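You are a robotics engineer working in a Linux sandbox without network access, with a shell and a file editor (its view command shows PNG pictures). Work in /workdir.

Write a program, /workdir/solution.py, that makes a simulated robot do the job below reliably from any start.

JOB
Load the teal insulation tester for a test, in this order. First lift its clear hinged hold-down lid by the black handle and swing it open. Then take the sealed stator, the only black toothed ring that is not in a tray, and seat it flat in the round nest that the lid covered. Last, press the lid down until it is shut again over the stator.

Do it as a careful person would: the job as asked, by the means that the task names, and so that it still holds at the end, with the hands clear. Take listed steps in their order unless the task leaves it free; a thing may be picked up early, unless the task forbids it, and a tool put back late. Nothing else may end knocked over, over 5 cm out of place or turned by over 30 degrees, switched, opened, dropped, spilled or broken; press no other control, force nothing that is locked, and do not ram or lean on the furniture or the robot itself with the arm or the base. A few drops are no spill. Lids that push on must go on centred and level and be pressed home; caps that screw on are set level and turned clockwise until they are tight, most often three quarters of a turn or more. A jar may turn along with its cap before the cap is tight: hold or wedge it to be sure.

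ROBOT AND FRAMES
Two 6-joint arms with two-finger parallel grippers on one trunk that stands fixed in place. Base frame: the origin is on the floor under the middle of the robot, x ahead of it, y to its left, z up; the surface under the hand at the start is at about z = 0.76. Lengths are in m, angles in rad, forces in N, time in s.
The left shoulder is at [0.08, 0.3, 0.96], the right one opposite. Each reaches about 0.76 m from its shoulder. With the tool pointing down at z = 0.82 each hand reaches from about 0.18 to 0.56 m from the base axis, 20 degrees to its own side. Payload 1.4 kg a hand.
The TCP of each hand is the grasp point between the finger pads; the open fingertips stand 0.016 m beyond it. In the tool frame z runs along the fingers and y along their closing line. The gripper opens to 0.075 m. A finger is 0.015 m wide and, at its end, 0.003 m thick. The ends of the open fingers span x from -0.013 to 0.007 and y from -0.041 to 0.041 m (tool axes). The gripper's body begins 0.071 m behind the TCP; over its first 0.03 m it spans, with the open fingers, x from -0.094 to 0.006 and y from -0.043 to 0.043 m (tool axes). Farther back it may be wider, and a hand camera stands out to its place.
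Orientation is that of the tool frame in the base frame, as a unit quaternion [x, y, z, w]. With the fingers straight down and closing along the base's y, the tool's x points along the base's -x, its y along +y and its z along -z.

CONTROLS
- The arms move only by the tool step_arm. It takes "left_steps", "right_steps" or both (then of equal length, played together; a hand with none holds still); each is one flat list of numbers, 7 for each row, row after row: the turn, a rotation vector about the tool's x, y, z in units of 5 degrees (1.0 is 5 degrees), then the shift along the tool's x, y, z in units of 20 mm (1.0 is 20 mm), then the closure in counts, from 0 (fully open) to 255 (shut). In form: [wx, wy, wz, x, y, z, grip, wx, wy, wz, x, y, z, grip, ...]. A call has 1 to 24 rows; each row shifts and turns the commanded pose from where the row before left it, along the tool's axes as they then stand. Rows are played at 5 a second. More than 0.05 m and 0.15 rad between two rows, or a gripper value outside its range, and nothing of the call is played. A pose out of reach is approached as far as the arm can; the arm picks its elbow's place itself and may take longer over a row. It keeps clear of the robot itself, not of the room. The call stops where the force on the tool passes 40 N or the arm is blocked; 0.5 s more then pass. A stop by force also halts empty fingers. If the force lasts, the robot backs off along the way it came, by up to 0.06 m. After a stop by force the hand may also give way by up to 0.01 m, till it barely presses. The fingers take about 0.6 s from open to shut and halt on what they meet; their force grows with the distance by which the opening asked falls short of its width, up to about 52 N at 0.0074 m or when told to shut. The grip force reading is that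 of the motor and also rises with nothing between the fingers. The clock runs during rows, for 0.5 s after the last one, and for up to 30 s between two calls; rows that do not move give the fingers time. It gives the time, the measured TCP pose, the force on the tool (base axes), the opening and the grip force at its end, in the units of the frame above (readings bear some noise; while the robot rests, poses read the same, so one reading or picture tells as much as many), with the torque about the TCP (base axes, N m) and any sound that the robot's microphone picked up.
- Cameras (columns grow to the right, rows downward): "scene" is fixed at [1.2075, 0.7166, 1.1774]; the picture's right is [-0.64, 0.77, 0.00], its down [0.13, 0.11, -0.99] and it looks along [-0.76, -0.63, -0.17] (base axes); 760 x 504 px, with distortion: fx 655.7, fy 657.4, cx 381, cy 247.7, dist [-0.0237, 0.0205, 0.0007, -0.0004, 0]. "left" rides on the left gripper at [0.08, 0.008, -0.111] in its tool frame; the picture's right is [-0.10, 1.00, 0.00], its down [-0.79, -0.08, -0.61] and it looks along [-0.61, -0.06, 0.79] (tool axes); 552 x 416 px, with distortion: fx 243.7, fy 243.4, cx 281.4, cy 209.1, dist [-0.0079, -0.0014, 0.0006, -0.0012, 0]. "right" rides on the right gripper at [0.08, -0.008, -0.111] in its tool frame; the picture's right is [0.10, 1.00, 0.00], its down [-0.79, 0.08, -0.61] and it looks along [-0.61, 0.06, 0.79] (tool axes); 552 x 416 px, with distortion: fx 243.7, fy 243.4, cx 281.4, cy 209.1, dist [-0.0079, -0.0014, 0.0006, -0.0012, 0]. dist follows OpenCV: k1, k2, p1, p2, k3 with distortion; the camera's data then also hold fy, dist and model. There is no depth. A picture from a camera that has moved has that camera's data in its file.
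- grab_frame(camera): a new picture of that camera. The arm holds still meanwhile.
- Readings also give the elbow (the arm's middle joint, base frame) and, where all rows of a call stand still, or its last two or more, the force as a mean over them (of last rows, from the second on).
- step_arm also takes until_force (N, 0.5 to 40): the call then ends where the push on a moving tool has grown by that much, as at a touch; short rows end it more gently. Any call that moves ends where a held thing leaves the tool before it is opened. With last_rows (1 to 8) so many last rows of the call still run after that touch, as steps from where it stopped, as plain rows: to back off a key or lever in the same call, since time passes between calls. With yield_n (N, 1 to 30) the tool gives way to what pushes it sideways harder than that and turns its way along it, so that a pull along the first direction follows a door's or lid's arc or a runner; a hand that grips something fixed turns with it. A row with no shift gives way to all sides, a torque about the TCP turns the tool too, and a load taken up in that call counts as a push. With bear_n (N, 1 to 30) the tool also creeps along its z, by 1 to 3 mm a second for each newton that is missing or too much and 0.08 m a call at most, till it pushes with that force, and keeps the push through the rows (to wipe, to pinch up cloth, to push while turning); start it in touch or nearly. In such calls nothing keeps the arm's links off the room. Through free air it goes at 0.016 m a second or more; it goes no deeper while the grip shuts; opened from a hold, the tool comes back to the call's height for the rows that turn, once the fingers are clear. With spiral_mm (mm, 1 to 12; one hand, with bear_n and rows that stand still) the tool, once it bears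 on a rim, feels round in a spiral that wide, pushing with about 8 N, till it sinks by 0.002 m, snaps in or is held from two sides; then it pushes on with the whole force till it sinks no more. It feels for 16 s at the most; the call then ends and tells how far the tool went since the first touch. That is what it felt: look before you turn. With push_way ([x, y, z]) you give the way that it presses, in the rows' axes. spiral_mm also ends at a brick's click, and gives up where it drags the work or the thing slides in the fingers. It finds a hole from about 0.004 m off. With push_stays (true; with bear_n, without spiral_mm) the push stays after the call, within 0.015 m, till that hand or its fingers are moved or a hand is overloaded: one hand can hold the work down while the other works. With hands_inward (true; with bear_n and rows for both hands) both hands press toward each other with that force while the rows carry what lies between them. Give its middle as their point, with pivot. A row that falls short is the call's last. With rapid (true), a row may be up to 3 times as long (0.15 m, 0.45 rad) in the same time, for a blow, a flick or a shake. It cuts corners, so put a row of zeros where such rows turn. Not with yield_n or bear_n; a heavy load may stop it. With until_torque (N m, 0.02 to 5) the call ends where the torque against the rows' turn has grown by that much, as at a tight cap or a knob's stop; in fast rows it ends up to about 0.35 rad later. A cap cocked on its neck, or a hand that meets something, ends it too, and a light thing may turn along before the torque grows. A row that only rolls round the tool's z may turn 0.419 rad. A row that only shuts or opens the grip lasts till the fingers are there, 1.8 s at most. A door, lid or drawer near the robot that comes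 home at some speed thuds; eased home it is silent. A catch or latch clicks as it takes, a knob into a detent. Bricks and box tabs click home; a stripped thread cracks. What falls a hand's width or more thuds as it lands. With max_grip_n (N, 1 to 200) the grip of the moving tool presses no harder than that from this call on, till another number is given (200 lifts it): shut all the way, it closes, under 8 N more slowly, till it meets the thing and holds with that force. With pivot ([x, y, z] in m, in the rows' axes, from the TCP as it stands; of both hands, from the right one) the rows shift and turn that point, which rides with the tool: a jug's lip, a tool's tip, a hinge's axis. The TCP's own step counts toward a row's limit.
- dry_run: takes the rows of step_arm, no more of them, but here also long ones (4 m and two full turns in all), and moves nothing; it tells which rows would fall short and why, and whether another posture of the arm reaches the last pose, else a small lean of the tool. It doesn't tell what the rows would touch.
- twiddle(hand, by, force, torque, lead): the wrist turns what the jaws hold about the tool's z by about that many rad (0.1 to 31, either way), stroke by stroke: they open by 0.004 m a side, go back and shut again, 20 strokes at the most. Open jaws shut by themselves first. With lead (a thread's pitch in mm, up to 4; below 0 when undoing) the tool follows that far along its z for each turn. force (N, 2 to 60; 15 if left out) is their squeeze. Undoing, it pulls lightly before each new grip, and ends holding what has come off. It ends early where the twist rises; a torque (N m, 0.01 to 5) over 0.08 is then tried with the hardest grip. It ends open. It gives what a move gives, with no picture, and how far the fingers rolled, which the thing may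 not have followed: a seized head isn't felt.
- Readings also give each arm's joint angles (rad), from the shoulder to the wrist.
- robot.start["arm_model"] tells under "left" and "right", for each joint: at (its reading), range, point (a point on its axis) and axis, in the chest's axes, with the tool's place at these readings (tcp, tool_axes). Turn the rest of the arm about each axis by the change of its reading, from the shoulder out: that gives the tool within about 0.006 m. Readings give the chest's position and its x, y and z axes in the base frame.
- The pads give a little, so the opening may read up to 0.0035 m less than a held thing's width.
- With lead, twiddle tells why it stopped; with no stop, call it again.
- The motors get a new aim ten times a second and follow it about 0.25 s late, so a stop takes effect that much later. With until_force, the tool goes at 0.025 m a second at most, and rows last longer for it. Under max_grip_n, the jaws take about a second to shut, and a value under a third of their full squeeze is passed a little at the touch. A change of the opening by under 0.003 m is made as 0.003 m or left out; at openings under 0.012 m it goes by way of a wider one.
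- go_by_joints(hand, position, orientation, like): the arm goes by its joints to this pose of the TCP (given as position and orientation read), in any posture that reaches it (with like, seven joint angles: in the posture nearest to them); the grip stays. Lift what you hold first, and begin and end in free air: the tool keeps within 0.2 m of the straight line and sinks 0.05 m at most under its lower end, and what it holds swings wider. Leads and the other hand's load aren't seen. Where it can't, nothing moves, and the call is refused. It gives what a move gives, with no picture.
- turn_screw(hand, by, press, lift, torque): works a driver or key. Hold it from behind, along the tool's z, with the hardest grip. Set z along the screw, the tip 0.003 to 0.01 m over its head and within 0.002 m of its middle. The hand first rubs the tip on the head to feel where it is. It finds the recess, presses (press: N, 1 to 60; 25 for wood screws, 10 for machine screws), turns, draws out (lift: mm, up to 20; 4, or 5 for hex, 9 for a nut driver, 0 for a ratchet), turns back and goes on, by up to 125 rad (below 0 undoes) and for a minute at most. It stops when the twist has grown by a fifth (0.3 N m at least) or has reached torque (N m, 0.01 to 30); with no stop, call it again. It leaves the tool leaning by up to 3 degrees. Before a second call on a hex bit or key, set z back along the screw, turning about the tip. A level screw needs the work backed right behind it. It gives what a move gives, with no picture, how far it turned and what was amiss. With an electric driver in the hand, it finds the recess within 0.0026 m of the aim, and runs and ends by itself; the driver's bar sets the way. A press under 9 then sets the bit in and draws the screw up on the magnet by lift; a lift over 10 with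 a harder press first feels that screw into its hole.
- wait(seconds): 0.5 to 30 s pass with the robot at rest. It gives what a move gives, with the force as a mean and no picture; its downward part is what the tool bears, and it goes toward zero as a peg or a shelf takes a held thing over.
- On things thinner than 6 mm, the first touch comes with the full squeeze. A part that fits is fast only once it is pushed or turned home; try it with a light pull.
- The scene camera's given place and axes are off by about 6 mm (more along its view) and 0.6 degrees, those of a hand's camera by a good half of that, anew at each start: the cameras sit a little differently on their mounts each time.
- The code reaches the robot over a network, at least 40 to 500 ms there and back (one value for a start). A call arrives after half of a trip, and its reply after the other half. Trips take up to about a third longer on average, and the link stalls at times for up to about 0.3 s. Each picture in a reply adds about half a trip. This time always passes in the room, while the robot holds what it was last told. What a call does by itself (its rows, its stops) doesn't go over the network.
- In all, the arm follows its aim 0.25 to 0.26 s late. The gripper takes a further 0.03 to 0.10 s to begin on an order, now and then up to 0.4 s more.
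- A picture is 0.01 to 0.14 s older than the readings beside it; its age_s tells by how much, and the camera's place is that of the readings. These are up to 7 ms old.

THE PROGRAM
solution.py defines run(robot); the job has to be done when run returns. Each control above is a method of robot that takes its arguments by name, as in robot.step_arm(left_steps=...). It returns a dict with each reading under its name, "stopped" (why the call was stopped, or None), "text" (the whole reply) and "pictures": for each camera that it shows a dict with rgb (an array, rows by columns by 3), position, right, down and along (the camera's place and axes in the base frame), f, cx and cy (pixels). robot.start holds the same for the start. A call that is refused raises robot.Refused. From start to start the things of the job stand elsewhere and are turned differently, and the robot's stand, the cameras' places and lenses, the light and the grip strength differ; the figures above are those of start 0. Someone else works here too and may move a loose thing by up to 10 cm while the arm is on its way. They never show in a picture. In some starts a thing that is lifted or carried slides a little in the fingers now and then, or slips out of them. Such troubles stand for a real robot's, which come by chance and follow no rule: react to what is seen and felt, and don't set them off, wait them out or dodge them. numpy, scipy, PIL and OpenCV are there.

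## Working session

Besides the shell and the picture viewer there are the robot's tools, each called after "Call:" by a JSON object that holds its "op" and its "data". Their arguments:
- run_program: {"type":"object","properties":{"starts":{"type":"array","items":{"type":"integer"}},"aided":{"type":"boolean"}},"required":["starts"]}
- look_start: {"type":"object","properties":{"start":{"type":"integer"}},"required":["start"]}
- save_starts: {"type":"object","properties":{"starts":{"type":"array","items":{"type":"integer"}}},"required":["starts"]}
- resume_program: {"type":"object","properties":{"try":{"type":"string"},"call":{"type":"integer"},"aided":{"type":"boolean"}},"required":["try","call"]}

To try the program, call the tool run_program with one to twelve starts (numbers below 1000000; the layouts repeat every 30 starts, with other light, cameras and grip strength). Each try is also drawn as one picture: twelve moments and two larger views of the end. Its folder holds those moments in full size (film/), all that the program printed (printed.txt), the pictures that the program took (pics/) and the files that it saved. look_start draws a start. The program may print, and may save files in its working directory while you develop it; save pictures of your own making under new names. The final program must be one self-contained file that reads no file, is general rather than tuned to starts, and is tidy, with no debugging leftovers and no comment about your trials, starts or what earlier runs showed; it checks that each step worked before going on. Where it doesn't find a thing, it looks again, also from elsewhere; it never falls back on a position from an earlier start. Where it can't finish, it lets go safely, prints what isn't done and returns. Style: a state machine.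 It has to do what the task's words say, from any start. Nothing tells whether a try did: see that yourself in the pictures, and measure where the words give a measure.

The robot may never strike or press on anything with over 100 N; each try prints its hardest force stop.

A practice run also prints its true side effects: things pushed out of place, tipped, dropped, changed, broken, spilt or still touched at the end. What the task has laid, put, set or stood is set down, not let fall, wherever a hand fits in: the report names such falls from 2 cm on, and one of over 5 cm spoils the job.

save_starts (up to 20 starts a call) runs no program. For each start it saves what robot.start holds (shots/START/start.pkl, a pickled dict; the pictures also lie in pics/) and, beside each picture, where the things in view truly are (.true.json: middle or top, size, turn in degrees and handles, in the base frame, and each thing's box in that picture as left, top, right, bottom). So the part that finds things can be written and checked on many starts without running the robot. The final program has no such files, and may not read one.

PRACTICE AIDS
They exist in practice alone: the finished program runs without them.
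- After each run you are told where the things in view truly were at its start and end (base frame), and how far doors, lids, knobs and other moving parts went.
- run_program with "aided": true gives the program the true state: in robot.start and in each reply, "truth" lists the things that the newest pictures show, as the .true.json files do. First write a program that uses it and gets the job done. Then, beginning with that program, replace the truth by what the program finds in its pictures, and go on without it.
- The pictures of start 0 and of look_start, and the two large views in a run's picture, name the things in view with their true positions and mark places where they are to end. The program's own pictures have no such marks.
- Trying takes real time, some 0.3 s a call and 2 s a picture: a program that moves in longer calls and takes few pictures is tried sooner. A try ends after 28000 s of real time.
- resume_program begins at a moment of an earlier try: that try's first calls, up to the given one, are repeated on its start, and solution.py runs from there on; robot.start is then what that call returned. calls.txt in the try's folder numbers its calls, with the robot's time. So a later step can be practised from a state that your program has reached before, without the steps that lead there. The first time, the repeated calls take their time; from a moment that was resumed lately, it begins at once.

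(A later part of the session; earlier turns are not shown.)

```bash
cd /workdir/dev; ls; cat mk.sh; wc -l p_*.py; cat p_base.py p_vis.py
```

```text
Vs.pkl
a1.py
a2.py
a3.py
a4.py
a5.py
b1.py
b10.py
b2.py
b3.py
b4.py
b5.py
b6.py
b7.py
b8.py
b9.py
bak
cam0.py
e1.py
e2.py
e3.py
e4.py
e5.py
hs.sh
kin.py
layouts.pkl
ld.py
lib0.py
lib1.py
lidc.pkl
mk.sh
mont.py
p_arm.py
p_base.py
p_dev.py
p_job.py
p_vis.py
p_vis_old.py
res.pkl
s1.py
s2.py
sm.sh
sub.py
t1.py
t2.py
t3.py
t4.py
t5.py
t6.py
t7.py
t8.py
t_drop.py
t_mix.py
v1.py
v2.py
vis0.py
vis1.py
zoom.py
cd /workdir/dev
if [ "$1" = final ]; then cat p_base.py p_vis.py p_arm.py p_job.py > ../solution.py; else cat p_base.py p_vis.py p_arm.py p_job.py p_dev.py $1 > ../solution.py; fi
python3 -m py_compile ../solution.py
  122 p_arm.py
  149 p_base.py
   72 p_dev.py
  469 p_job.py
  345 p_vis.py
  331 p_vis_old.py
 1488 total
"""Load the insulation tester: open its lid, seat the stator in the nest, shut the lid.

The joints are soft and their readings are off, so every contact is preceded by a picture
from the hand's own camera. Edge models of the fingers, the tester and the stator are fitted
to these pictures; the arms are then steered in a closed loop on the corrected readings.

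Places are in metres and angles in degrees. The work frame has its origin on the floor
under the nest, x towards the back of the tester, y to the left and z up.
"""
from collections import Counter, namedtuple
from enum import Enum, auto

import cv2
import numpy as np
from scipy.spatial.transform import Rotation

X, Y, Z = np.eye(3)

# The tester.
TABLE, DECK, SEAT = 0.76, 0.81, 0.812
CASE = ((-0.085, -0.19, 0.764), (0.155, 0.08, DECK))
HOUSING = ((0.095, -0.19, DECK), (0.155, 0.08, 0.895))
EDGE_RADIUS = 0.005
NEST_RADIUS = 0.0478
DISPLAY = ((0.094, -0.175, 0.821), (0.094, -0.0665, 0.867))
BUTTON, BUTTON_RADIUS = np.array([-0.035, -0.145, 0.818]), 0.0115

# The lid. Its points are given by their distance along it from the hinge and over it.
HINGE = np.array([0.072, 0.0, 0.85])
HANDLE, HANDLE_RADIUS, HANDLE_POST = (0.107, 0.032), 0.005, 0.034
PAD, PAD_RADIUS = (0.072, -0.014), 0.022
LID_RIM, LID_EDGE = (0.125, -0.033), (0.13, 0.002)
LID_STOP = 95

# The stator, with the origin in the middle of its underside.
STATOR_HEIGHT, TOOTH_PITCH = 0.026, 45
SHOE_INNER, SHOE_OUTER, SHOE_ANGLE = 0.0367, 0.0387, 15.9
STEEL_RADIUS, STEEL_ANGLE, STEEL_LOW, STEEL_HIGH = 0.040, 12.8, 0.006, 0.0188
BORE_RADIUS, BORE_TOP = 0.014, 0.02
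PROPPED_HEIGHT, PROPPED_TILT = 0.821, 18    # with one side on the nest's pin

# The gripper.
FULL_OPENING = 0.075
CAMERA_PLACE, CAMERA_PITCH, CAMERA_YAW = (0.0804, 0.008, -0.1113), 37.74, 5.6
MAX_LEAD = 0.07       # how far a command may run ahead of the soft arm
WRIST_ERROR = 8       # a smaller turn of the tester can't be told from the wrist's own error
MIN_WALL = 0.018      # the fingers are at least this far apart when they hold the stator

# The stator is carried low along a lane in front of the tester, then just over the nest's pin.
# A steeper hand would meet the open lid, and a flatter one would bring its camera to the table.
LANE, OVER_TABLE, OVER_PIN = -0.155, 0.787, 0.85
LANE_AZIMUTH, NEST_AZIMUTH = -30, -8
GRASP_TILT, CARRY_TILTS, MAX_SLIP = 45, (41, 48), 13


# ---------------------------------------------------------------- geometry

def unit(v):
    return v / (np.linalg.norm(v, axis=-1, keepdims=True) + 1e-12)


def rotation(vector):
    return Rotation.from_rotvec(vector).as_matrix()


def rotation_vector(matrix):
    return Rotation.from_matrix(matrix).as_rotvec()


def turn(axis, degrees):
    return rotation(np.radians(degrees) * axis)


def bearing(v):
    return np.degrees(np.arctan2(v[1], v[0]))


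def leaning(azimuth, tilt):
    """Tool axes with the fingers tilted from straight down towards an azimuth, closing level."""
    return turn(Z, azimuth) @ turn(Y, 180 - tilt)


class Pose:
    """A place p with axes R."""

    def __init__(self, p=(0, 0, 0), R=np.eye(3)):
        self.p, self.R = np.array(p, float), np.array(R, float)

    def __matmul__(self, other):
        return Pose(self.carry(other.p), self.R @ other.R)

    def inverse(self):
        return Pose(-self.R.T @ self.p, self.R.T)

    def carry(self, points):
        return np.asarray(points) @ self.R.T + self.p

    def shifted(self, shift):
        return Pose(self.p + shift, self.R)

    def advanced(self, distance):
        return self.shifted(distance * self.R[:, 2])

    @property
    def tilt(self):
        return np.degrees(np.arccos(np.clip(self.R[2, 2], -1, 1)))


def lid_point(angle, along, over, y=0.0):
    along, over, y = np.broadcast_arrays(along, over, y)
    return HINGE + np.stack([-along, y, over], -1) @ turn(Y, angle).T


class Chain:
    """The kinematics of one arm, to tell how comfortably it reaches a pose."""

    def __init__(self, model, chest):
        joints = [i for i, axis in enumerate(model["axis"]) if any(axis)]
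        self.axes = unit(np.array(model["axis"], float)[joints]) @ chest.R.T
        self.points = chest.carry(np.array(model["point"])[joints])
        self.low, self.high = (np.array(model["range"])[joints] - np.array(model["at"])[joints, None]).T
        self.tool = chest @ Pose(model["tcp"], Rotation.from_matrix(np.transpose(model["tool_axes"])).as_matrix())
        self.shoulder = self.points[0]

    def forward(self, angles):
        link, points, axes = Pose(), [], []
        for point, axis, R in zip(self.points, self.axes, rotation(self.axes * angles[:, None])):
            points.append(link.carry(point))
            axes.append(link.R @ axis)
            link = link @ Pose(point - R @ point, R)
        return link @ self.tool, np.array(points), np.array(axes)

    def slack(self, goal):
        """Radians left to the nearest joint limit or to a stretched elbow; negative if out of reach.

        The wrist's roll bears no weight and needs less room than the other joints.
        """
        angles = np.zeros(len(self.axes))
        for _ in range(30):
            tool, points, axes = self.forward(angles)
            error = np.r_[goal.p - tool.p, 0.2 * rotation_vector(goal.R @ tool.R.T)]
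            if np.linalg.norm(error) < 5e-4:
                bend = np.arccos(unit(points[2] - points[1]) @ unit(points[3] - points[2]))
                *joints, roll = np.minimum(angles - self.low, self.high - angles)
                return min(*joints, 2.5 * roll, bend - 0.25)
            J = np.c_[np.cross(axes, tool.p - points), 0.2 * axes].T
            step = np.linalg.solve(J.T @ J + 2e-4 * np.eye(len(angles)), J.T @ error)
            angles = np.clip(angles + step / max(1, np.abs(step).max() / 0.5), self.low, self.high)
        return -1.0


# ---------------------------------------------------------------- edge models

# Points on the outline of a patch of the named colour or, without one, of any darker patch.
Edges = namedtuple("Edges", "points normals tangents colour")
Fit = namedtuple("Fit", "pose matched share")


def joined(pieces, colour=None):
    """Edges from pieces of (points, normals, tangents, whether they are seen)."""
    parts = []
    for points, normals, tangents, seen in pieces:
        seen = np.broadcast_to(seen, len(points))
        parts.append([np.broadcast_to(a, points.shape)[seen] for a in (points, normals, tangents)])
    return Edges(*(np.vstack(a) for a in zip(*parts)), colour)


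def spokes(degrees):
    """Level unit vectors at these angles, and the tangents that go with them."""
    angles = np.radians(np.atleast_1d(degrees))
    radial = np.c_[np.cos(angles), np.sin(angles), 0 * angles]
    return radial, np.cross(Z, radial)


def circle(centre, radius, count):
    radial, tangent = spokes(np.arange(count) * 360 / count)
    return centre + radius * radial, radial, tangent, True


def box_outline(box, eye):
    """The silhouette of a box with rounded edges."""
    low, high = np.array(box)
    for k, count in enumerate((30, 34, 6)):
        i, j, axis = (k + 1) % 3, (k + 2) % 3, np.eye(3)[k]
        for side_i, side_j in ((-1, -1), (-1, 1), (1, -1), (1, 1)):
            core = np.zeros(3)
            core[[i, j]] = ((low + high) / 2)[[i, j]] + ((high - low) / 2 - EDGE_RADIUS)[[i, j]] * (side_i, side_j)
            normal = unit(np.cross(axis, eye - core))
            normal *= np.sign(normal[i] * side_i)
            if normal[j] * side_j > 0:
                along = np.linspace(low[k] + 0.008, high[k] - 0.008, count)
                yield core + EDGE_RADIUS * normal + along[:, None] * axis, normal, axis


def tester_edges(eye):
    button = circle(BUTTON, BUTTON_RADIUS, 20)
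    button[0][button[1] @ (eye - BUTTON) > 0, 2] = DECK
    case = [(p, n, t, p[:, 0] < HOUSING[0][0] - EDGE_RADIUS) for p, n, t in box_outline(CASE, eye)]
    housing = [(p, n, t, p[:, 2] > DECK + 0.01) for p, n, t in box_outline(HOUSING, eye)]
    (x, right, low), (_, left, high) = DISPLAY
    display = [(np.linspace((x, right + 0.004, z), (x, left - 0.012, z), 14), n, Y, True) for z, n in ((low, -Z), (high, Z))]
    display.append((np.linspace((x, right, low + 0.004), (x, right, high - 0.004), 8), -Y, Z, True))
    return [joined([circle(SEAT * Z, NEST_RADIUS, 60)], "tan"), joined([button], "green"),
            joined(case, "teal"), joined(housing, "teal"), joined(display)]


def stator_edges(eye):
    """The outline of the pole shoes, the rim of the bore and the shoes' steel faces."""

    def on_shoes(radius, angles, heights):
        teeth, angles, heights = np.meshgrid(np.arange(0, 360, TOOTH_PITCH), angles, heights)
        radial, tangent = spokes((teeth + angles).ravel())
        points = radius * radial + heights.reshape(-1, 1) * Z
        sight = unit(eye - points)
        return points, radial, tangent, (sight * radial).sum(1), (sight * tangent).sum(1)

    p, r, t, facing, _ = on_shoes(SHOE_OUTER, np.linspace(-11, 11, 6), STATOR_HEIGHT)
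    shoes = [(p, r + Z, t, facing < -0.05)]
    p, r, t, facing, _ = on_shoes(SHOE_OUTER, np.linspace(-11, 11, 6), 0)
    shoes.append((p, r - Z, t, facing > 0.05))
    steel = []
    for side, height in ((-1, STEEL_LOW), (1, STEEL_HIGH)):
        p, r, t, facing, flank = on_shoes(SHOE_OUTER, side * SHOE_ANGLE, np.linspace(0.004, 0.022, 5))
        clear = (facing < 0) & (p[:, 2] > 0.016) | (abs(facing) < 0.3)
        shoes.append((p, r + side * t, Z, clear & (facing * side * flank < 0)))
        p, r, t, facing, flank = on_shoes(SHOE_INNER, side * SHOE_ANGLE, (0.0175, 0.022))
        shoes.append((p, side * t - r, Z, (facing < 0) & (side * flank < 0)))
        p, r, t, facing, _ = on_shoes(STEEL_RADIUS, side * STEEL_ANGLE, np.linspace(0.009, 0.017, 4))
        steel.append((p, -side * t, Z, facing > 0.35))
        p, r, t, facing, _ = on_shoes(STEEL_RADIUS, np.linspace(-8, 8, 5), height)
        steel.append((p, -side * Z, t, facing > 0.35))
    return [joined(shoes), joined([circle(BORE_TOP * Z, BORE_RADIUS, 32)]), joined(steel)]


def finger_edges(eye):
    """The outline of the fully open fingers in the tool frame."""
    z, x = np.arange(0.013, -0.035, -0.003), np.arange(-0.004, -0.04, -0.003)
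    thickness = np.interp(z, (-0.035, -0.02, -0.006, 0.004, 0.013), (0.0174, 0.0108, 0.0063, 0.0049, 0.0032))
    knots = (-0.04, -0.01, -0.004)
    lines = ((np.c_[0 * z + 0.005, thickness, z], Y),
             (np.c_[x, np.interp(x, knots, (5e-4, -2e-4, 4e-4)), np.interp(x, knots, (-0.03, 0.01, 0.016))], -Y),
             (np.array([[0.0043, 0.0012, 0.016], [0.0043, 0.002, 0.016]]), X + Z))
    pieces = []
    for mirror in ((1, 1, 1), (1, -1, 1)):
        for line, normal in lines:
            points = (line + FULL_OPENING / 2 * Y) * mirror
            pieces.append((points, normal * mirror, unit(np.gradient(points, axis=0)), True))
    return [joined(pieces, "dark")]


def finger_blocks(opening):
    """Convex blocks in the tool frame that cover the fingers and the gripper's body."""
    a = opening / 2
    tip = [(0.005, a, 0.016), (0.005, a + 0.003, 0.016), (-0.004, a, 0.016), (-0.01, a, 0.01)]
    waist = [(0.005, a, -0.006), (0.005, a + 0.0064, -0.006), (-0.022, a, -0.006)]
    root = [(0.005, a + 0.022, -0.043), (0.005, a + 0.027, -0.058), (-0.06, a, -0.058)]
    body = [(0.005, a + 0.03, -0.054), (0.005, 0, -0.054), (0.005, 0, -0.11), (0.005, 0.06, -0.11)]
    return [np.array(block) * (1, side, 1) for block in (tip + waist, waist + root, body) for side in (1, -1)]


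# ---------------------------------------------------------------- pictures

def sample(image, pixels):
    flat = np.asarray(pixels, np.float32).reshape(-1, 1, 2)
    image = np.asarray(image, np.float32)
    values = [cv2.remap(image, flat[i:i + 30000], None, cv2.INTER_LINEAR) for i in range(0, len(flat), 30000)]
    return np.concatenate(values or [image[:0]]).reshape(pixels.shape[:-1] + image.shape[2:])


class View:
    """A picture of a hand camera. Its colours are taken relative to the grey of the gripper."""

    def __init__(self, picture, tool, mount, opening):
        self.picture, self.camera = picture, tool @ mount
        image = picture["rgb"].astype(np.float32) + 2
        rows, columns = image.shape[:2]
        grey = image[int(rows * 0.89):int(rows * 0.985), int(columns * 0.4):int(columns * 0.62)].mean((0, 1))
        image *= grey[1] / grey
        self.image = cv2.GaussianBlur(image, (0, 0), 0.7)
        self.shade = np.log(self.image.mean(2) / grey[1])
        soft = cv2.GaussianBlur(image, (0, 0), 1.3)
        red, blue = np.log(soft[..., 0] / soft[..., 1]), np.log(soft[..., 2] / soft[..., 1])
        light = soft.mean(2) / grey[1]
        self.colours = dict(dark=light < 1.7,
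                            teal=(red < -0.06) & (blue - red > 0.07) & (blue < 0.3) & (light > 0.6),
                            tan=(red > 0.04) & (red < 0.3) & (blue - red < -0.13) & (light > 1.0),
                            green=(red < -0.28) & (blue < -0.15) & (light > 0.8),
                            copper=(red > 0.13) & (red < 0.62) & (red + 0.5 * blue > 0.1) & (blue < 0.05))
        # Each of these rises by more than 1 across the outline of its colour, in any light.
        self.borders = dict(dark=np.log(light) / 0.3, teal=(red - blue) / 0.16, tan=(blue - red) / 0.22, green=blue / 0.15)
        self.free = np.ones((rows, columns), np.uint8)
        for block in finger_blocks(opening) if opening is not None else ():
            self.hide(tool.carry(block))

    def hide(self, points):
        """Ignore what lies behind a convex body."""
        hull = cv2.convexHull(np.round(self.project(points)).astype(np.int32))
        cv2.fillConvexPoly(self.free, hull, 0)
        cv2.polylines(self.free, [hull], True, 0, 4)

    def project(self, points):
        picture = self.picture
        local = (np.asarray(points) - self.camera.p) @ self.camera.R
        depth = np.maximum(local[..., 2], 1e-3)
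        x, y = np.clip(local[..., 0] / depth, -9, 9), np.clip(local[..., 1] / depth, -9, 9)
        k1, k2, p1, p2, k3 = picture["dist"]
        r2 = np.minimum(x * x + y * y, 4)
        gain = 1 + r2 * (k1 + r2 * (k2 + r2 * k3))
        return np.stack([picture["cx"] + picture["f"] * (x * gain + 2 * p1 * x * y + p2 * (r2 + 2 * x * x)),
                         picture["cy"] + picture["fy"] * (y * gain + 2 * p2 * x * y + p1 * (r2 + 2 * y * y))], -1)

    def on_level(self, pixel, height):
        """About where a pixel's ray meets a level, or None."""
        picture = self.picture
        ray = self.camera.R @ ((pixel[0] - picture["cx"]) / picture["f"], (pixel[1] - picture["cy"]) / picture["fy"], 1)
        return self.camera.p + ray * (height - self.camera.p[2]) / ray[2] if ray[2] < -0.15 else None

    def has(self, colour, points):
        return sample(self.colours[colour] * self.free, self.project(points))

    def across(self, points, normals, tangents):
        """The pixels of edge points, and the directions in the picture that point outward."""
        pixels = self.project(points)
        outward = unit(self.project(points + 1e-4 * tangents) - pixels)[..., ::-1] * (1, -1)
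        return pixels, outward * np.sign(((self.project(points + 1e-4 * normals) - pixels) * outward).sum(-1))[..., None]

    def contrast(self, pixels, outward, gap):
        """How much darker it is just inside edge points than just outside."""
        pair = np.stack([pixels - gap * outward, pixels + gap * outward])
        inside, outside = sample(self.shade, pair)
        return np.clip(outside - inside, -0.5, 0.5) * (sample(self.free, pair).min(0) > 0.99)

    def trace(self, edges, pose, reach):
        """Search across a model's edges for those of the picture, up to reach pixels away."""
        pixels, outward = self.across(pose.carry(edges.points), edges.normals @ pose.R.T, edges.tangents @ pose.R.T)
        offsets = np.arange(-reach, reach + 0.1, 0.5)
        line = pixels[:, None] + np.arange(-reach - 4, reach + 4.1, 0.5)[:, None] * outward[:, None]

        def at(values, offset):
            return values[:, int(8 + 2 * offset):][:, :len(offsets)]

        free = sample(self.free, line) > 0.99
        if edges.colour:
            colour, border = sample(self.image, line), sample(self.borders[edges.colour], line)
            inside = sample(self.colours[edges.colour], line) > 0.5
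            step = ((at(colour, 0.5) - at(colour, -0.5)) * unit(at(colour, 2.5) - at(colour, -2.5))).sum(2)
            valid = (at(inside, -2.5) | at(inside, -4)) & (at(border, 3) - at(border, -3) > 1) & (step > 1)
            valid &= at(free, -2.5) & at(free, 2.5)
        else:
            grey = sample(self.image.mean(2), line)
            step = at(grey, 0.5) - at(grey, -0.5)
            valid = at(free, -1) & at(free, 1) & (step > 1 + 0.07 * at(grey, 0))
        rows = np.arange(len(pixels))
        best = np.clip((step * valid * np.exp(-0.5 * (offsets / reach) ** 2)).argmax(1), 1, len(offsets) - 2)
        before, peak, after = step[rows, best - 1], step[rows, best], step[rows, best + 1]
        found = valid[rows, best] & (peak >= before) & (peak >= after)
        offset = offsets[best] + 0.25 * (before - after) / np.minimum(before - 2 * peak + after, -1e-6)
        return (pixels + offset[:, None] * outward)[found], outward[found], edges.points[found], at(free, 0)[:, 2 * reach].sum()

    def fit(self, model, guess, pivot, metres, degrees, reaches):
        """Move a model from a guess, good to about so many metres and degrees, onto the picture's edges."""

        def placed(change):
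            R = rotation(change[3:])
            return Pose(pivot + change[:3] + R @ (guess.p - pivot), R @ guess.R)

        def misses(change):
            return ((self.project(placed(change).carry(points)) - pixels) * outward).sum(1)

        change, prior = np.zeros(6), np.diag(np.repeat((metres, np.radians(degrees)), 3) ** -2)
        for reach in reaches:
            pose = placed(change)
            traces = [self.trace(edges, pose, reach) for edges in model(pose.inverse().carry(self.camera.p))]
            pixels, outward, points = (np.vstack([trace[i] for trace in traces]) for i in range(3))
            scale = max(0.7, reach / 4)
            for _ in range(5):
                miss = misses(change)
                J = np.stack([(misses(change + 1e-5 * e) - miss) / 1e-5 for e in np.eye(6)], 1)
                weighted = J.T * 0.5 / (scale ** 2 + miss ** 2)
                change = change - np.linalg.solve(weighted @ J + prior, weighted @ miss + prior @ change)
        parts = np.split(abs(misses(change)) < 1, np.cumsum([len(trace[0]) for trace in traces])[:-1])
        matched = np.array([part.sum() for part in parts])
        return Fit(placed(change), matched, matched.sum() / max(sum(trace[3] for trace in traces), 1))


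def camera_mount(picture, side):
    """Where a camera really sits on its gripper, from the open fingers in its picture."""
    axes = turn(Z, side * CAMERA_YAW) @ turn(Y, -CAMERA_PITCH) @ turn(Z, 90)
    nominal = Pose(np.multiply(CAMERA_PLACE, (1, side, 1)), axes)
    fit = View(picture, Pose(), nominal, None).fit(finger_edges, Pose(), nominal.p, 0.004, 0.23, (16, 16, 8, 4, 3, 3))
    return fit.pose.inverse() @ nominal if fit.share > 0.3 else nominal


def fit_tester(view, guess, pivot, metres=0.008, degrees=3.5):
    fit = view.fit(tester_edges, guess, pivot, metres, degrees, (25, 25, 12, 6, 3, 3))
    return fit.pose if fit.share > 0.4 and fit.matched.sum() > 60 else None


def search_tester(view):
    """The tester's pose, from a green button on a teal deck with a tan nest."""
    deck = np.stack(np.meshgrid(np.linspace(-0.075, 0.06, 6), np.linspace(-0.18, 0.07, 11), DECK), -1).reshape(-1, 3)
    deck = deck[np.hypot(deck[:, 0], deck[:, 1]) > NEST_RADIUS]
    nest = circle(SEAT * Z, 0.036, 16)[0]
    _, _, stats, centres = cv2.connectedComponentsWithStats(view.colours["green"] * view.free)
    guesses = []
    for pixel in centres[1:][stats[1:, cv2.CC_STAT_AREA] > 12]:
        button = view.on_level(pixel, BUTTON[2] - 0.002)
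        for yaw in range(-50, 51, 5) if button is not None else ():
            guess = Pose((button - turn(Z, yaw) @ BUTTON) * (1, 1, 0), turn(Z, yaw))
            guesses.append((view.has("teal", guess.carry(deck)).mean() + 0.3 * view.has("tan", guess.carry(nest)).mean(), guess))
    score, guess = max(guesses, key=lambda g: g[0], default=(0, None))
    if score < 0.35:
        return None
    pose = fit_tester(view, guess, guess.carry(SEAT * Z), 0.03, 5)
    return pose and fit_tester(view, pose, pose.carry(SEAT * Z))


def lid_angle(view):
    """The lid's angle, from its black handle and its copper pad, or None."""
    disc = circle(0 * Z, 0.65 * PAD_RADIUS, 16)[0]
    along_bar, up_posts = np.linspace(-0.022, 0.022, 15), np.tile(np.linspace(0.008, 0.02, 3), 2)
    readings = []
    for angle in np.arange(-4, LID_STOP + 4, 0.5):
        cores = np.vstack([lid_point(angle, *HANDLE, along_bar),
                           lid_point(angle, HANDLE[0], up_posts, np.repeat((-HANDLE_POST, HANDLE_POST), 3))])
        tangents = np.repeat([Y, turn(Y, angle) @ Z], (len(along_bar), len(up_posts)), 0)
        normals = unit(np.cross(tangents, view.camera.p - cores))
        handle = sum(view.contrast(*view.across(cores + HANDLE_RADIUS * n, n, tangents), 1.5).mean() for n in (normals, -normals))
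        pad = view.has("copper", lid_point(angle, PAD[0] + disc[:, 0], PAD[1], disc[:, 1])).mean()
        readings.append((handle + 0.5 * pad, handle, angle))
    score, handle, angle = max(readings)
    return angle if handle > 0.15 and score > 0.55 else None


def fit_stator(view, guesses, degrees, share=0.44):
    """The stator's pose from the best of some guesses, if this share of its edges is seen there."""
    fits = [view.fit(stator_edges, g, g.carry(STATOR_HEIGHT / 2 * Z), 0.004, degrees, (8, 8, 5, 3, 2)) for g in guesses]
    best = max(fits, key=lambda fit: fit.share)
    return best.pose if best.share > share and best.matched.sum() > 45 else None


def resting_poses(place):
    """How a stator may lie at a place: flat or, beside the nest's pin, propped on it."""
    yield Pose(place)
    if 0.008 < np.hypot(*place[:2]) < NEST_RADIUS + 0.01:
        yield Pose((*place[:2], PROPPED_HEIGHT), turn(unit(np.cross(Z, place)), PROPPED_TILT))


def locate_stator(view, place, scope, height_scope, share=0.44):
    """The pose of a stator that lies about here, at any turn."""
    steps = [np.arange(-s, s + 1e-6, 0.002) for s in (scope, scope, height_scope)]
    shifts = np.stack(np.meshgrid(*steps), -1).reshape(-1, 3)
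    guesses = []
    for rest in resting_poses(place):
        turns = []
        for yaw in range(0, TOOTH_PITCH, 5):
            pose = rest @ Pose(R=turn(Z, yaw))
            edges = stator_edges(pose.inverse().carry(view.camera.p))
            points, normals, tangents = (np.vstack(a) @ pose.R.T for a in list(zip(*edges))[:3])
            outward = view.across(pose.p + points, normals, tangents)[1]
            scores = view.contrast(view.project(pose.p + shifts[:, None] + points), outward, 2).mean(1)
            turns.append((scores.max(), pose.shifted(shifts[scores.argmax()])))
        guesses += [pose for _, pose in sorted(turns, key=lambda t: t[0])[-2:]]
    return fit_stator(view, guesses, 2.5, share)


def on_case(places, margin):
    low, high = np.array(CASE)[:, :2]
    return ((places[..., :2] > low - margin) & (places[..., :2] < high + margin)).all(-1)


def search_stator(view):
    """The stator that lies by itself near the tester, or on its deck."""
    cell = 0.004
    xs, ys = np.arange(-0.48, HOUSING[0][0], cell), np.arange(-0.5, 0.35, cell)
    radii = np.hypot(*np.mgrid[-16:17, -16:17]) * cell
    disc, ring = ((mask / mask.sum()).astype(np.float32) for mask in (radii < 0.036, (radii > 0.05) & (radii < 0.064)))
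    patches = []
    for level in (TABLE, DECK):
        places = np.stack(np.meshgrid(xs, ys, level), -1)[:, :, 0]
        pixels = view.project(places + STATOR_HEIGHT / 2 * Z)
        seen = sample(view.free, pixels)
        shade = seen * sample(view.shade + 0.5 * view.colours["teal"], pixels)
        (disc_seen, disc_shade), (ring_seen, ring_shade) = ([cv2.filter2D(a, -1, k) for a in (seen, shade)] for k in (disc, ring))
        contrast = ring_shade / (ring_seen + 1e-6) - disc_shade / (disc_seen + 1e-6)
        contrast *= (disc_seen > 0.6) & (ring_seen > 0.3) & (on_case(places, 0.02 if level == TABLE else 0.01) == (level == DECK))
        peaks = (contrast == cv2.dilate(contrast, np.ones((15, 15)))) & (contrast > 0.25)
        patches += zip(contrast[peaks], places[peaks])
    found = [locate_stator(view, place, 0.016, 0, 0.56) for _, place in sorted(patches, key=lambda p: -p[0])[:8]]
    found = [pose for pose in found if pose]
    for pose in found:
        if not any(0.05 < np.linalg.norm(other.p - pose.p) < 0.14 for other in found):
            return pose
    return None
```

```bash
cd /workdir/dev; cat p_arm.py; cat p_dev.py
```

```text
# ---------------------------------------------------------------- arms

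class Hitch(Exception):
    """A step didn't go as it should."""


class Station:
    """What both arms share: the robot, its latest readings and the work frame."""

    def __init__(self, robot):
        self.robot, self.readings, self.frame = robot, robot.start, Pose()


class Arm:
    """One arm. It is steered in the work frame, by readings that pictures of the tester correct."""

    def __init__(self, station, name):
        start = station.robot.start
        self.station, self.name, self.side = station, name, 1 if name == "left" else -1
        self.chain = Chain(start["arm_model"][name], Pose(start["chest position"], np.transpose(start["chest axes"])))
        self.mount = camera_mount(start["pictures"][name], self.side)
        self.home = self.aim = self.reading
        self.closure = 0
        self.error = Pose()
        self.held = None

    @property
    def reading(self):
        readings = self.station.readings
        return Pose(readings[self.name + "_position"], Rotation.from_quat(readings[self.name + "_orientation"]).as_matrix())

    @property
    def pose(self):
        reading = self.reading
        return self.station.frame.inverse() @ Pose(reading.p + self.error.p, self.error.R @ reading.R)

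    @property
    def lead(self):
        """How far the command runs ahead of the soft arm."""
        return self.aim.p - self.reading.p

    @property
    def opening(self):
        return self.station.readings[self.name + "_gripper_width"]

    def correct(self, pose):
        """Take this as the tool's true pose."""
        pose, reading = self.station.frame @ pose, self.reading
        self.error = Pose(pose.p - reading.p, pose.R @ reading.R.T)

    def as_read(self, pose):
        pose = self.station.frame @ pose
        return Pose(pose.p - self.error.p, self.error.R.T @ pose.R)

    def slack(self, *poses):
        return min(self.chain.slack(self.as_read(pose)) for pose in poses)

    def azimuth(self, place):
        """The direction from the shoulder to a place."""
        return bearing(place - self.station.frame.inverse().carry(self.chain.shoulder))

    def rows(self, start, end, step, angle_step):
        shift, spin = end.p - start.p, rotation_vector(start.R.T @ end.R)
        count = int(max(np.linalg.norm(shift) / step, np.linalg.norm(spin) / angle_step)) + 1
        spin, shift = spin / count, shift @ start.R / count
        return [np.r_[np.degrees(spin) / 5, shift @ rotation(spin * i) / 0.02, self.closure] for i in range(count)]

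    def reaches(self, *poses):
        """Whether the way through these poses is open to the arm and clear of the robot's body."""
        aims = [self.aim] + [self.as_read(pose) for pose in poses]
        rows = [self.rows(start, end, np.inf, np.inf) for start, end in zip(aims, aims[1:])]
        reply = self.station.robot.dry_run(**{self.name + "_steps": np.ravel(rows).tolist()})
        return f"{self.name} hand would fall short" not in reply

    def play(self, aim, step, **options):
        rows, self.aim = self.rows(self.aim, aim, step, 0.12), aim
        for first in range(0, len(rows), 24):
            options[self.name + "_steps"] = np.ravel(rows[first:first + 24]).tolist()
            reply = self.station.readings = self.station.robot.step_arm(**options)
            if reply["stopped"] or any(key.startswith(f"{self.name} hand out of reach") for key in reply):
                self.aim = self.reading
                raise Hitch(f"the {self.name} arm was stopped: {reply['stopped'] or 'out of reach'}")

    def command(self, goal, keep):
        """The command for a pose that keeps up so much of the present lead over the soft arm."""
        goal, twist = self.as_read(goal), rotation_vector(self.aim.R @ self.reading.R.T)
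        keep = min(keep, MAX_LEAD / (np.linalg.norm(self.lead) + 1e-9))
        return Pose(goal.p + keep * self.lead, rotation(keep * twist) @ goal.R)

    def move(self, goal, keep=0.0, step=0.03):
        self.play(self.command(goal, keep), step)

    def settle(self, goal, tolerance, tries=5):
        """Work the tool up to a pose in free air. The tolerance may differ along x, y and z."""
        for _ in range(tries):
            if np.linalg.norm((self.pose.p - goal.p) / tolerance) < 1:
                break
            self.move(goal, keep=1, step=0.015)

    def relax(self):
        self.move(self.pose, step=0.015)

    def set_opening(self, opening, **options):
        self.closure = round(255 * (1 - opening / FULL_OPENING))
        self.play(self.aim, 1, **options)

    def grip(self, force):
        self.set_opening(0, max_grip_n=force)

    def look(self):
        picture = self.station.robot.grab_frame(camera=self.name)["pictures"][self.name]
        return View(picture, self.pose, self.mount, self.opening)

    def sight(self, view):
        """Correct the arm's pose, and the view's with it, by the tester in that view."""
        tester = fit_tester(view, Pose(), self.pose.p)
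        if tester:
            self.correct(tester.inverse() @ self.pose)
            view.camera = self.pose @ self.mount
        return tester is not None


# ---- development hooks
import pickle, traceback, sys
np.set_printoptions(precision=4, suppress=True, linewidth=170)
LOG = []; DEV = {}
def mm(v): return (np.asarray(v)*1000).round(1)
def _wrap(cls, name, after):
    f = getattr(cls, name)
    def g(self, *a, **k):
        r = f(self, *a, **k); after(self, r, *a, **k); return r
    setattr(cls, name, g)
def _line(): 
    f=sys._getframe()
    while f and not isinstance(f.f_locals.get('self'), Job): f=f.f_back
    return f'{f.f_code.co_name[:12]}:{f.f_lineno}' if f else ''
def _mv(s, r, goal, keep=0.0, step=0):
    L = s.station.readings
    print(f"{_line():17s}{s.name[0]} t{L['clock']:.0f} k{keep} pos", mm(s.pose.p), 'err', mm(s.pose.p-goal.p), np.degrees(rotation_vector(s.pose.R@goal.R.T)).round(1), 'lead', mm(s.aim.p-s.reading.p), 'w', L[s.name+'_gripper_width'], L[s.name+'_grasp_force'], 'F', np.round(L[s.name+'_contact_force']).astype(int), L.get('sound') or '')
_wrap(Arm, 'move', _mv)
_wrap(Arm, 'set_opening', lambda s, r, o, **k: print(f'{_line():17s}opening', o, '->', s.opening, s.station.readings[s.name+'_grasp_force'], 'pos', mm(s.pose.p), s.station.readings.get('sound') or ''))
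def _look(self):
    r = self.station.robot.grab_frame(camera=self.name)
    T = {t['name']: t for t in r.get('truth') or []}
    V = View(r['pictures'][self.name], self.pose, self.mount, self.opening)
    e = dict(pic=V.picture, truth=T, tool=(self.pose.p, self.pose.R), mount=(self.mount.p, self.mount.R), opening=self.opening, hand=self.name, tag=_line(), frame=(self.station.frame.p, self.station.frame.R), held=self.held and (self.held.p, self.held.R))
    P=r['pictures'][self.name]; P0=self.station.robot.start['pictures'][self.name]
    txt = ''
    if 'tester nest' in T: DEV['nest'] = np.array(T['tester nest']['top'])*[1, 1, 0]
    if 'nest' in DEV:
        DEV.setdefault('nest0', DEV['nest'])
        if abs(DEV['nest']-DEV['nest0']).max() > 0: txt += f" NESTMOVED {mm(DEV['nest']-DEV['nest0'])}"
    if 'tester lid' in T: txt += f" LID {T['tester lid']['now']}"
    st = T.get('sealed stator')
    if st and 'nest' in DEV: txt += f" ST {mm(st['centre']-DEV['nest']-[0,0,0.013])} yaw {st['yaw']%45} tilt {st['tilt']}"
    print(f'   look#{len(LOG)} {_line()}', txt); LOG.append(e)
    return V
Arm.look = _look
_wrap(Arm, 'sight', lambda s, r, v: print('      sight', r, 'error', mm(s.error.p), np.degrees(rotation_vector(s.error.R)).round(1)))
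def _fit(s, r, model, *a):
    if model is not finger_edges: print('      fit', model.__name__[:6], r.matched, round(r.share, 2), mm(r.pose.carry(SEAT*Z) if model is tester_edges else r.pose.p), 'tilt', round(r.pose.tilt, 1), 'yaw', round(bearing(r.pose.R[:, 0]) % (45 if model is stator_edges else 360), 1))
_wrap(View, 'fit', _fit)
_lid = lid_angle
def lid_angle(v, *a):
    r = _lid(v, *a); print('      lid', r); return r
def _traced(name):
    f = getattr(Job, name)
    def g(self):
        print('==', name.upper()); return f(self)
    setattr(Job, name, g)
for _s in State:
    if hasattr(Job, _s.name.lower()): _traced(_s.name.lower())
STD = {'stops so far','stopped','clock','pictures','truth','arm_model','text','chest position','chest axes'}
def main(robot): Job(robot).run()
class Spy:
    def __init__(s, r): s.r = r
    def __getattr__(s, n):
        f = getattr(s.r, n)
        if n not in ('step_arm', 'dry_run'): return f
        def g(**k):
            r = f(**k); e = {k: v for k, v in r.items() if k not in STD and not k.startswith(('left_', 'right_')) and 'joints allow' not in k}
            if e and 'every row is in reach' not in e: print('   !!', n, str(e)[:260])
            if n == 'dry_run': DEV['dry'] = str(e)
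            return r
        return g
def run(robot):
    out = sys.stdout; sys.stdout = open('log.txt', 'w')
    try: main(Spy(robot))
    except Exception: traceback.print_exc(file=sys.stdout)
    sys.stdout.close(); sys.stdout = out
    print(open('log.txt').read().splitlines()[-1])
    pickle.dump(LOG, open('log.pkl', 'wb'))
```

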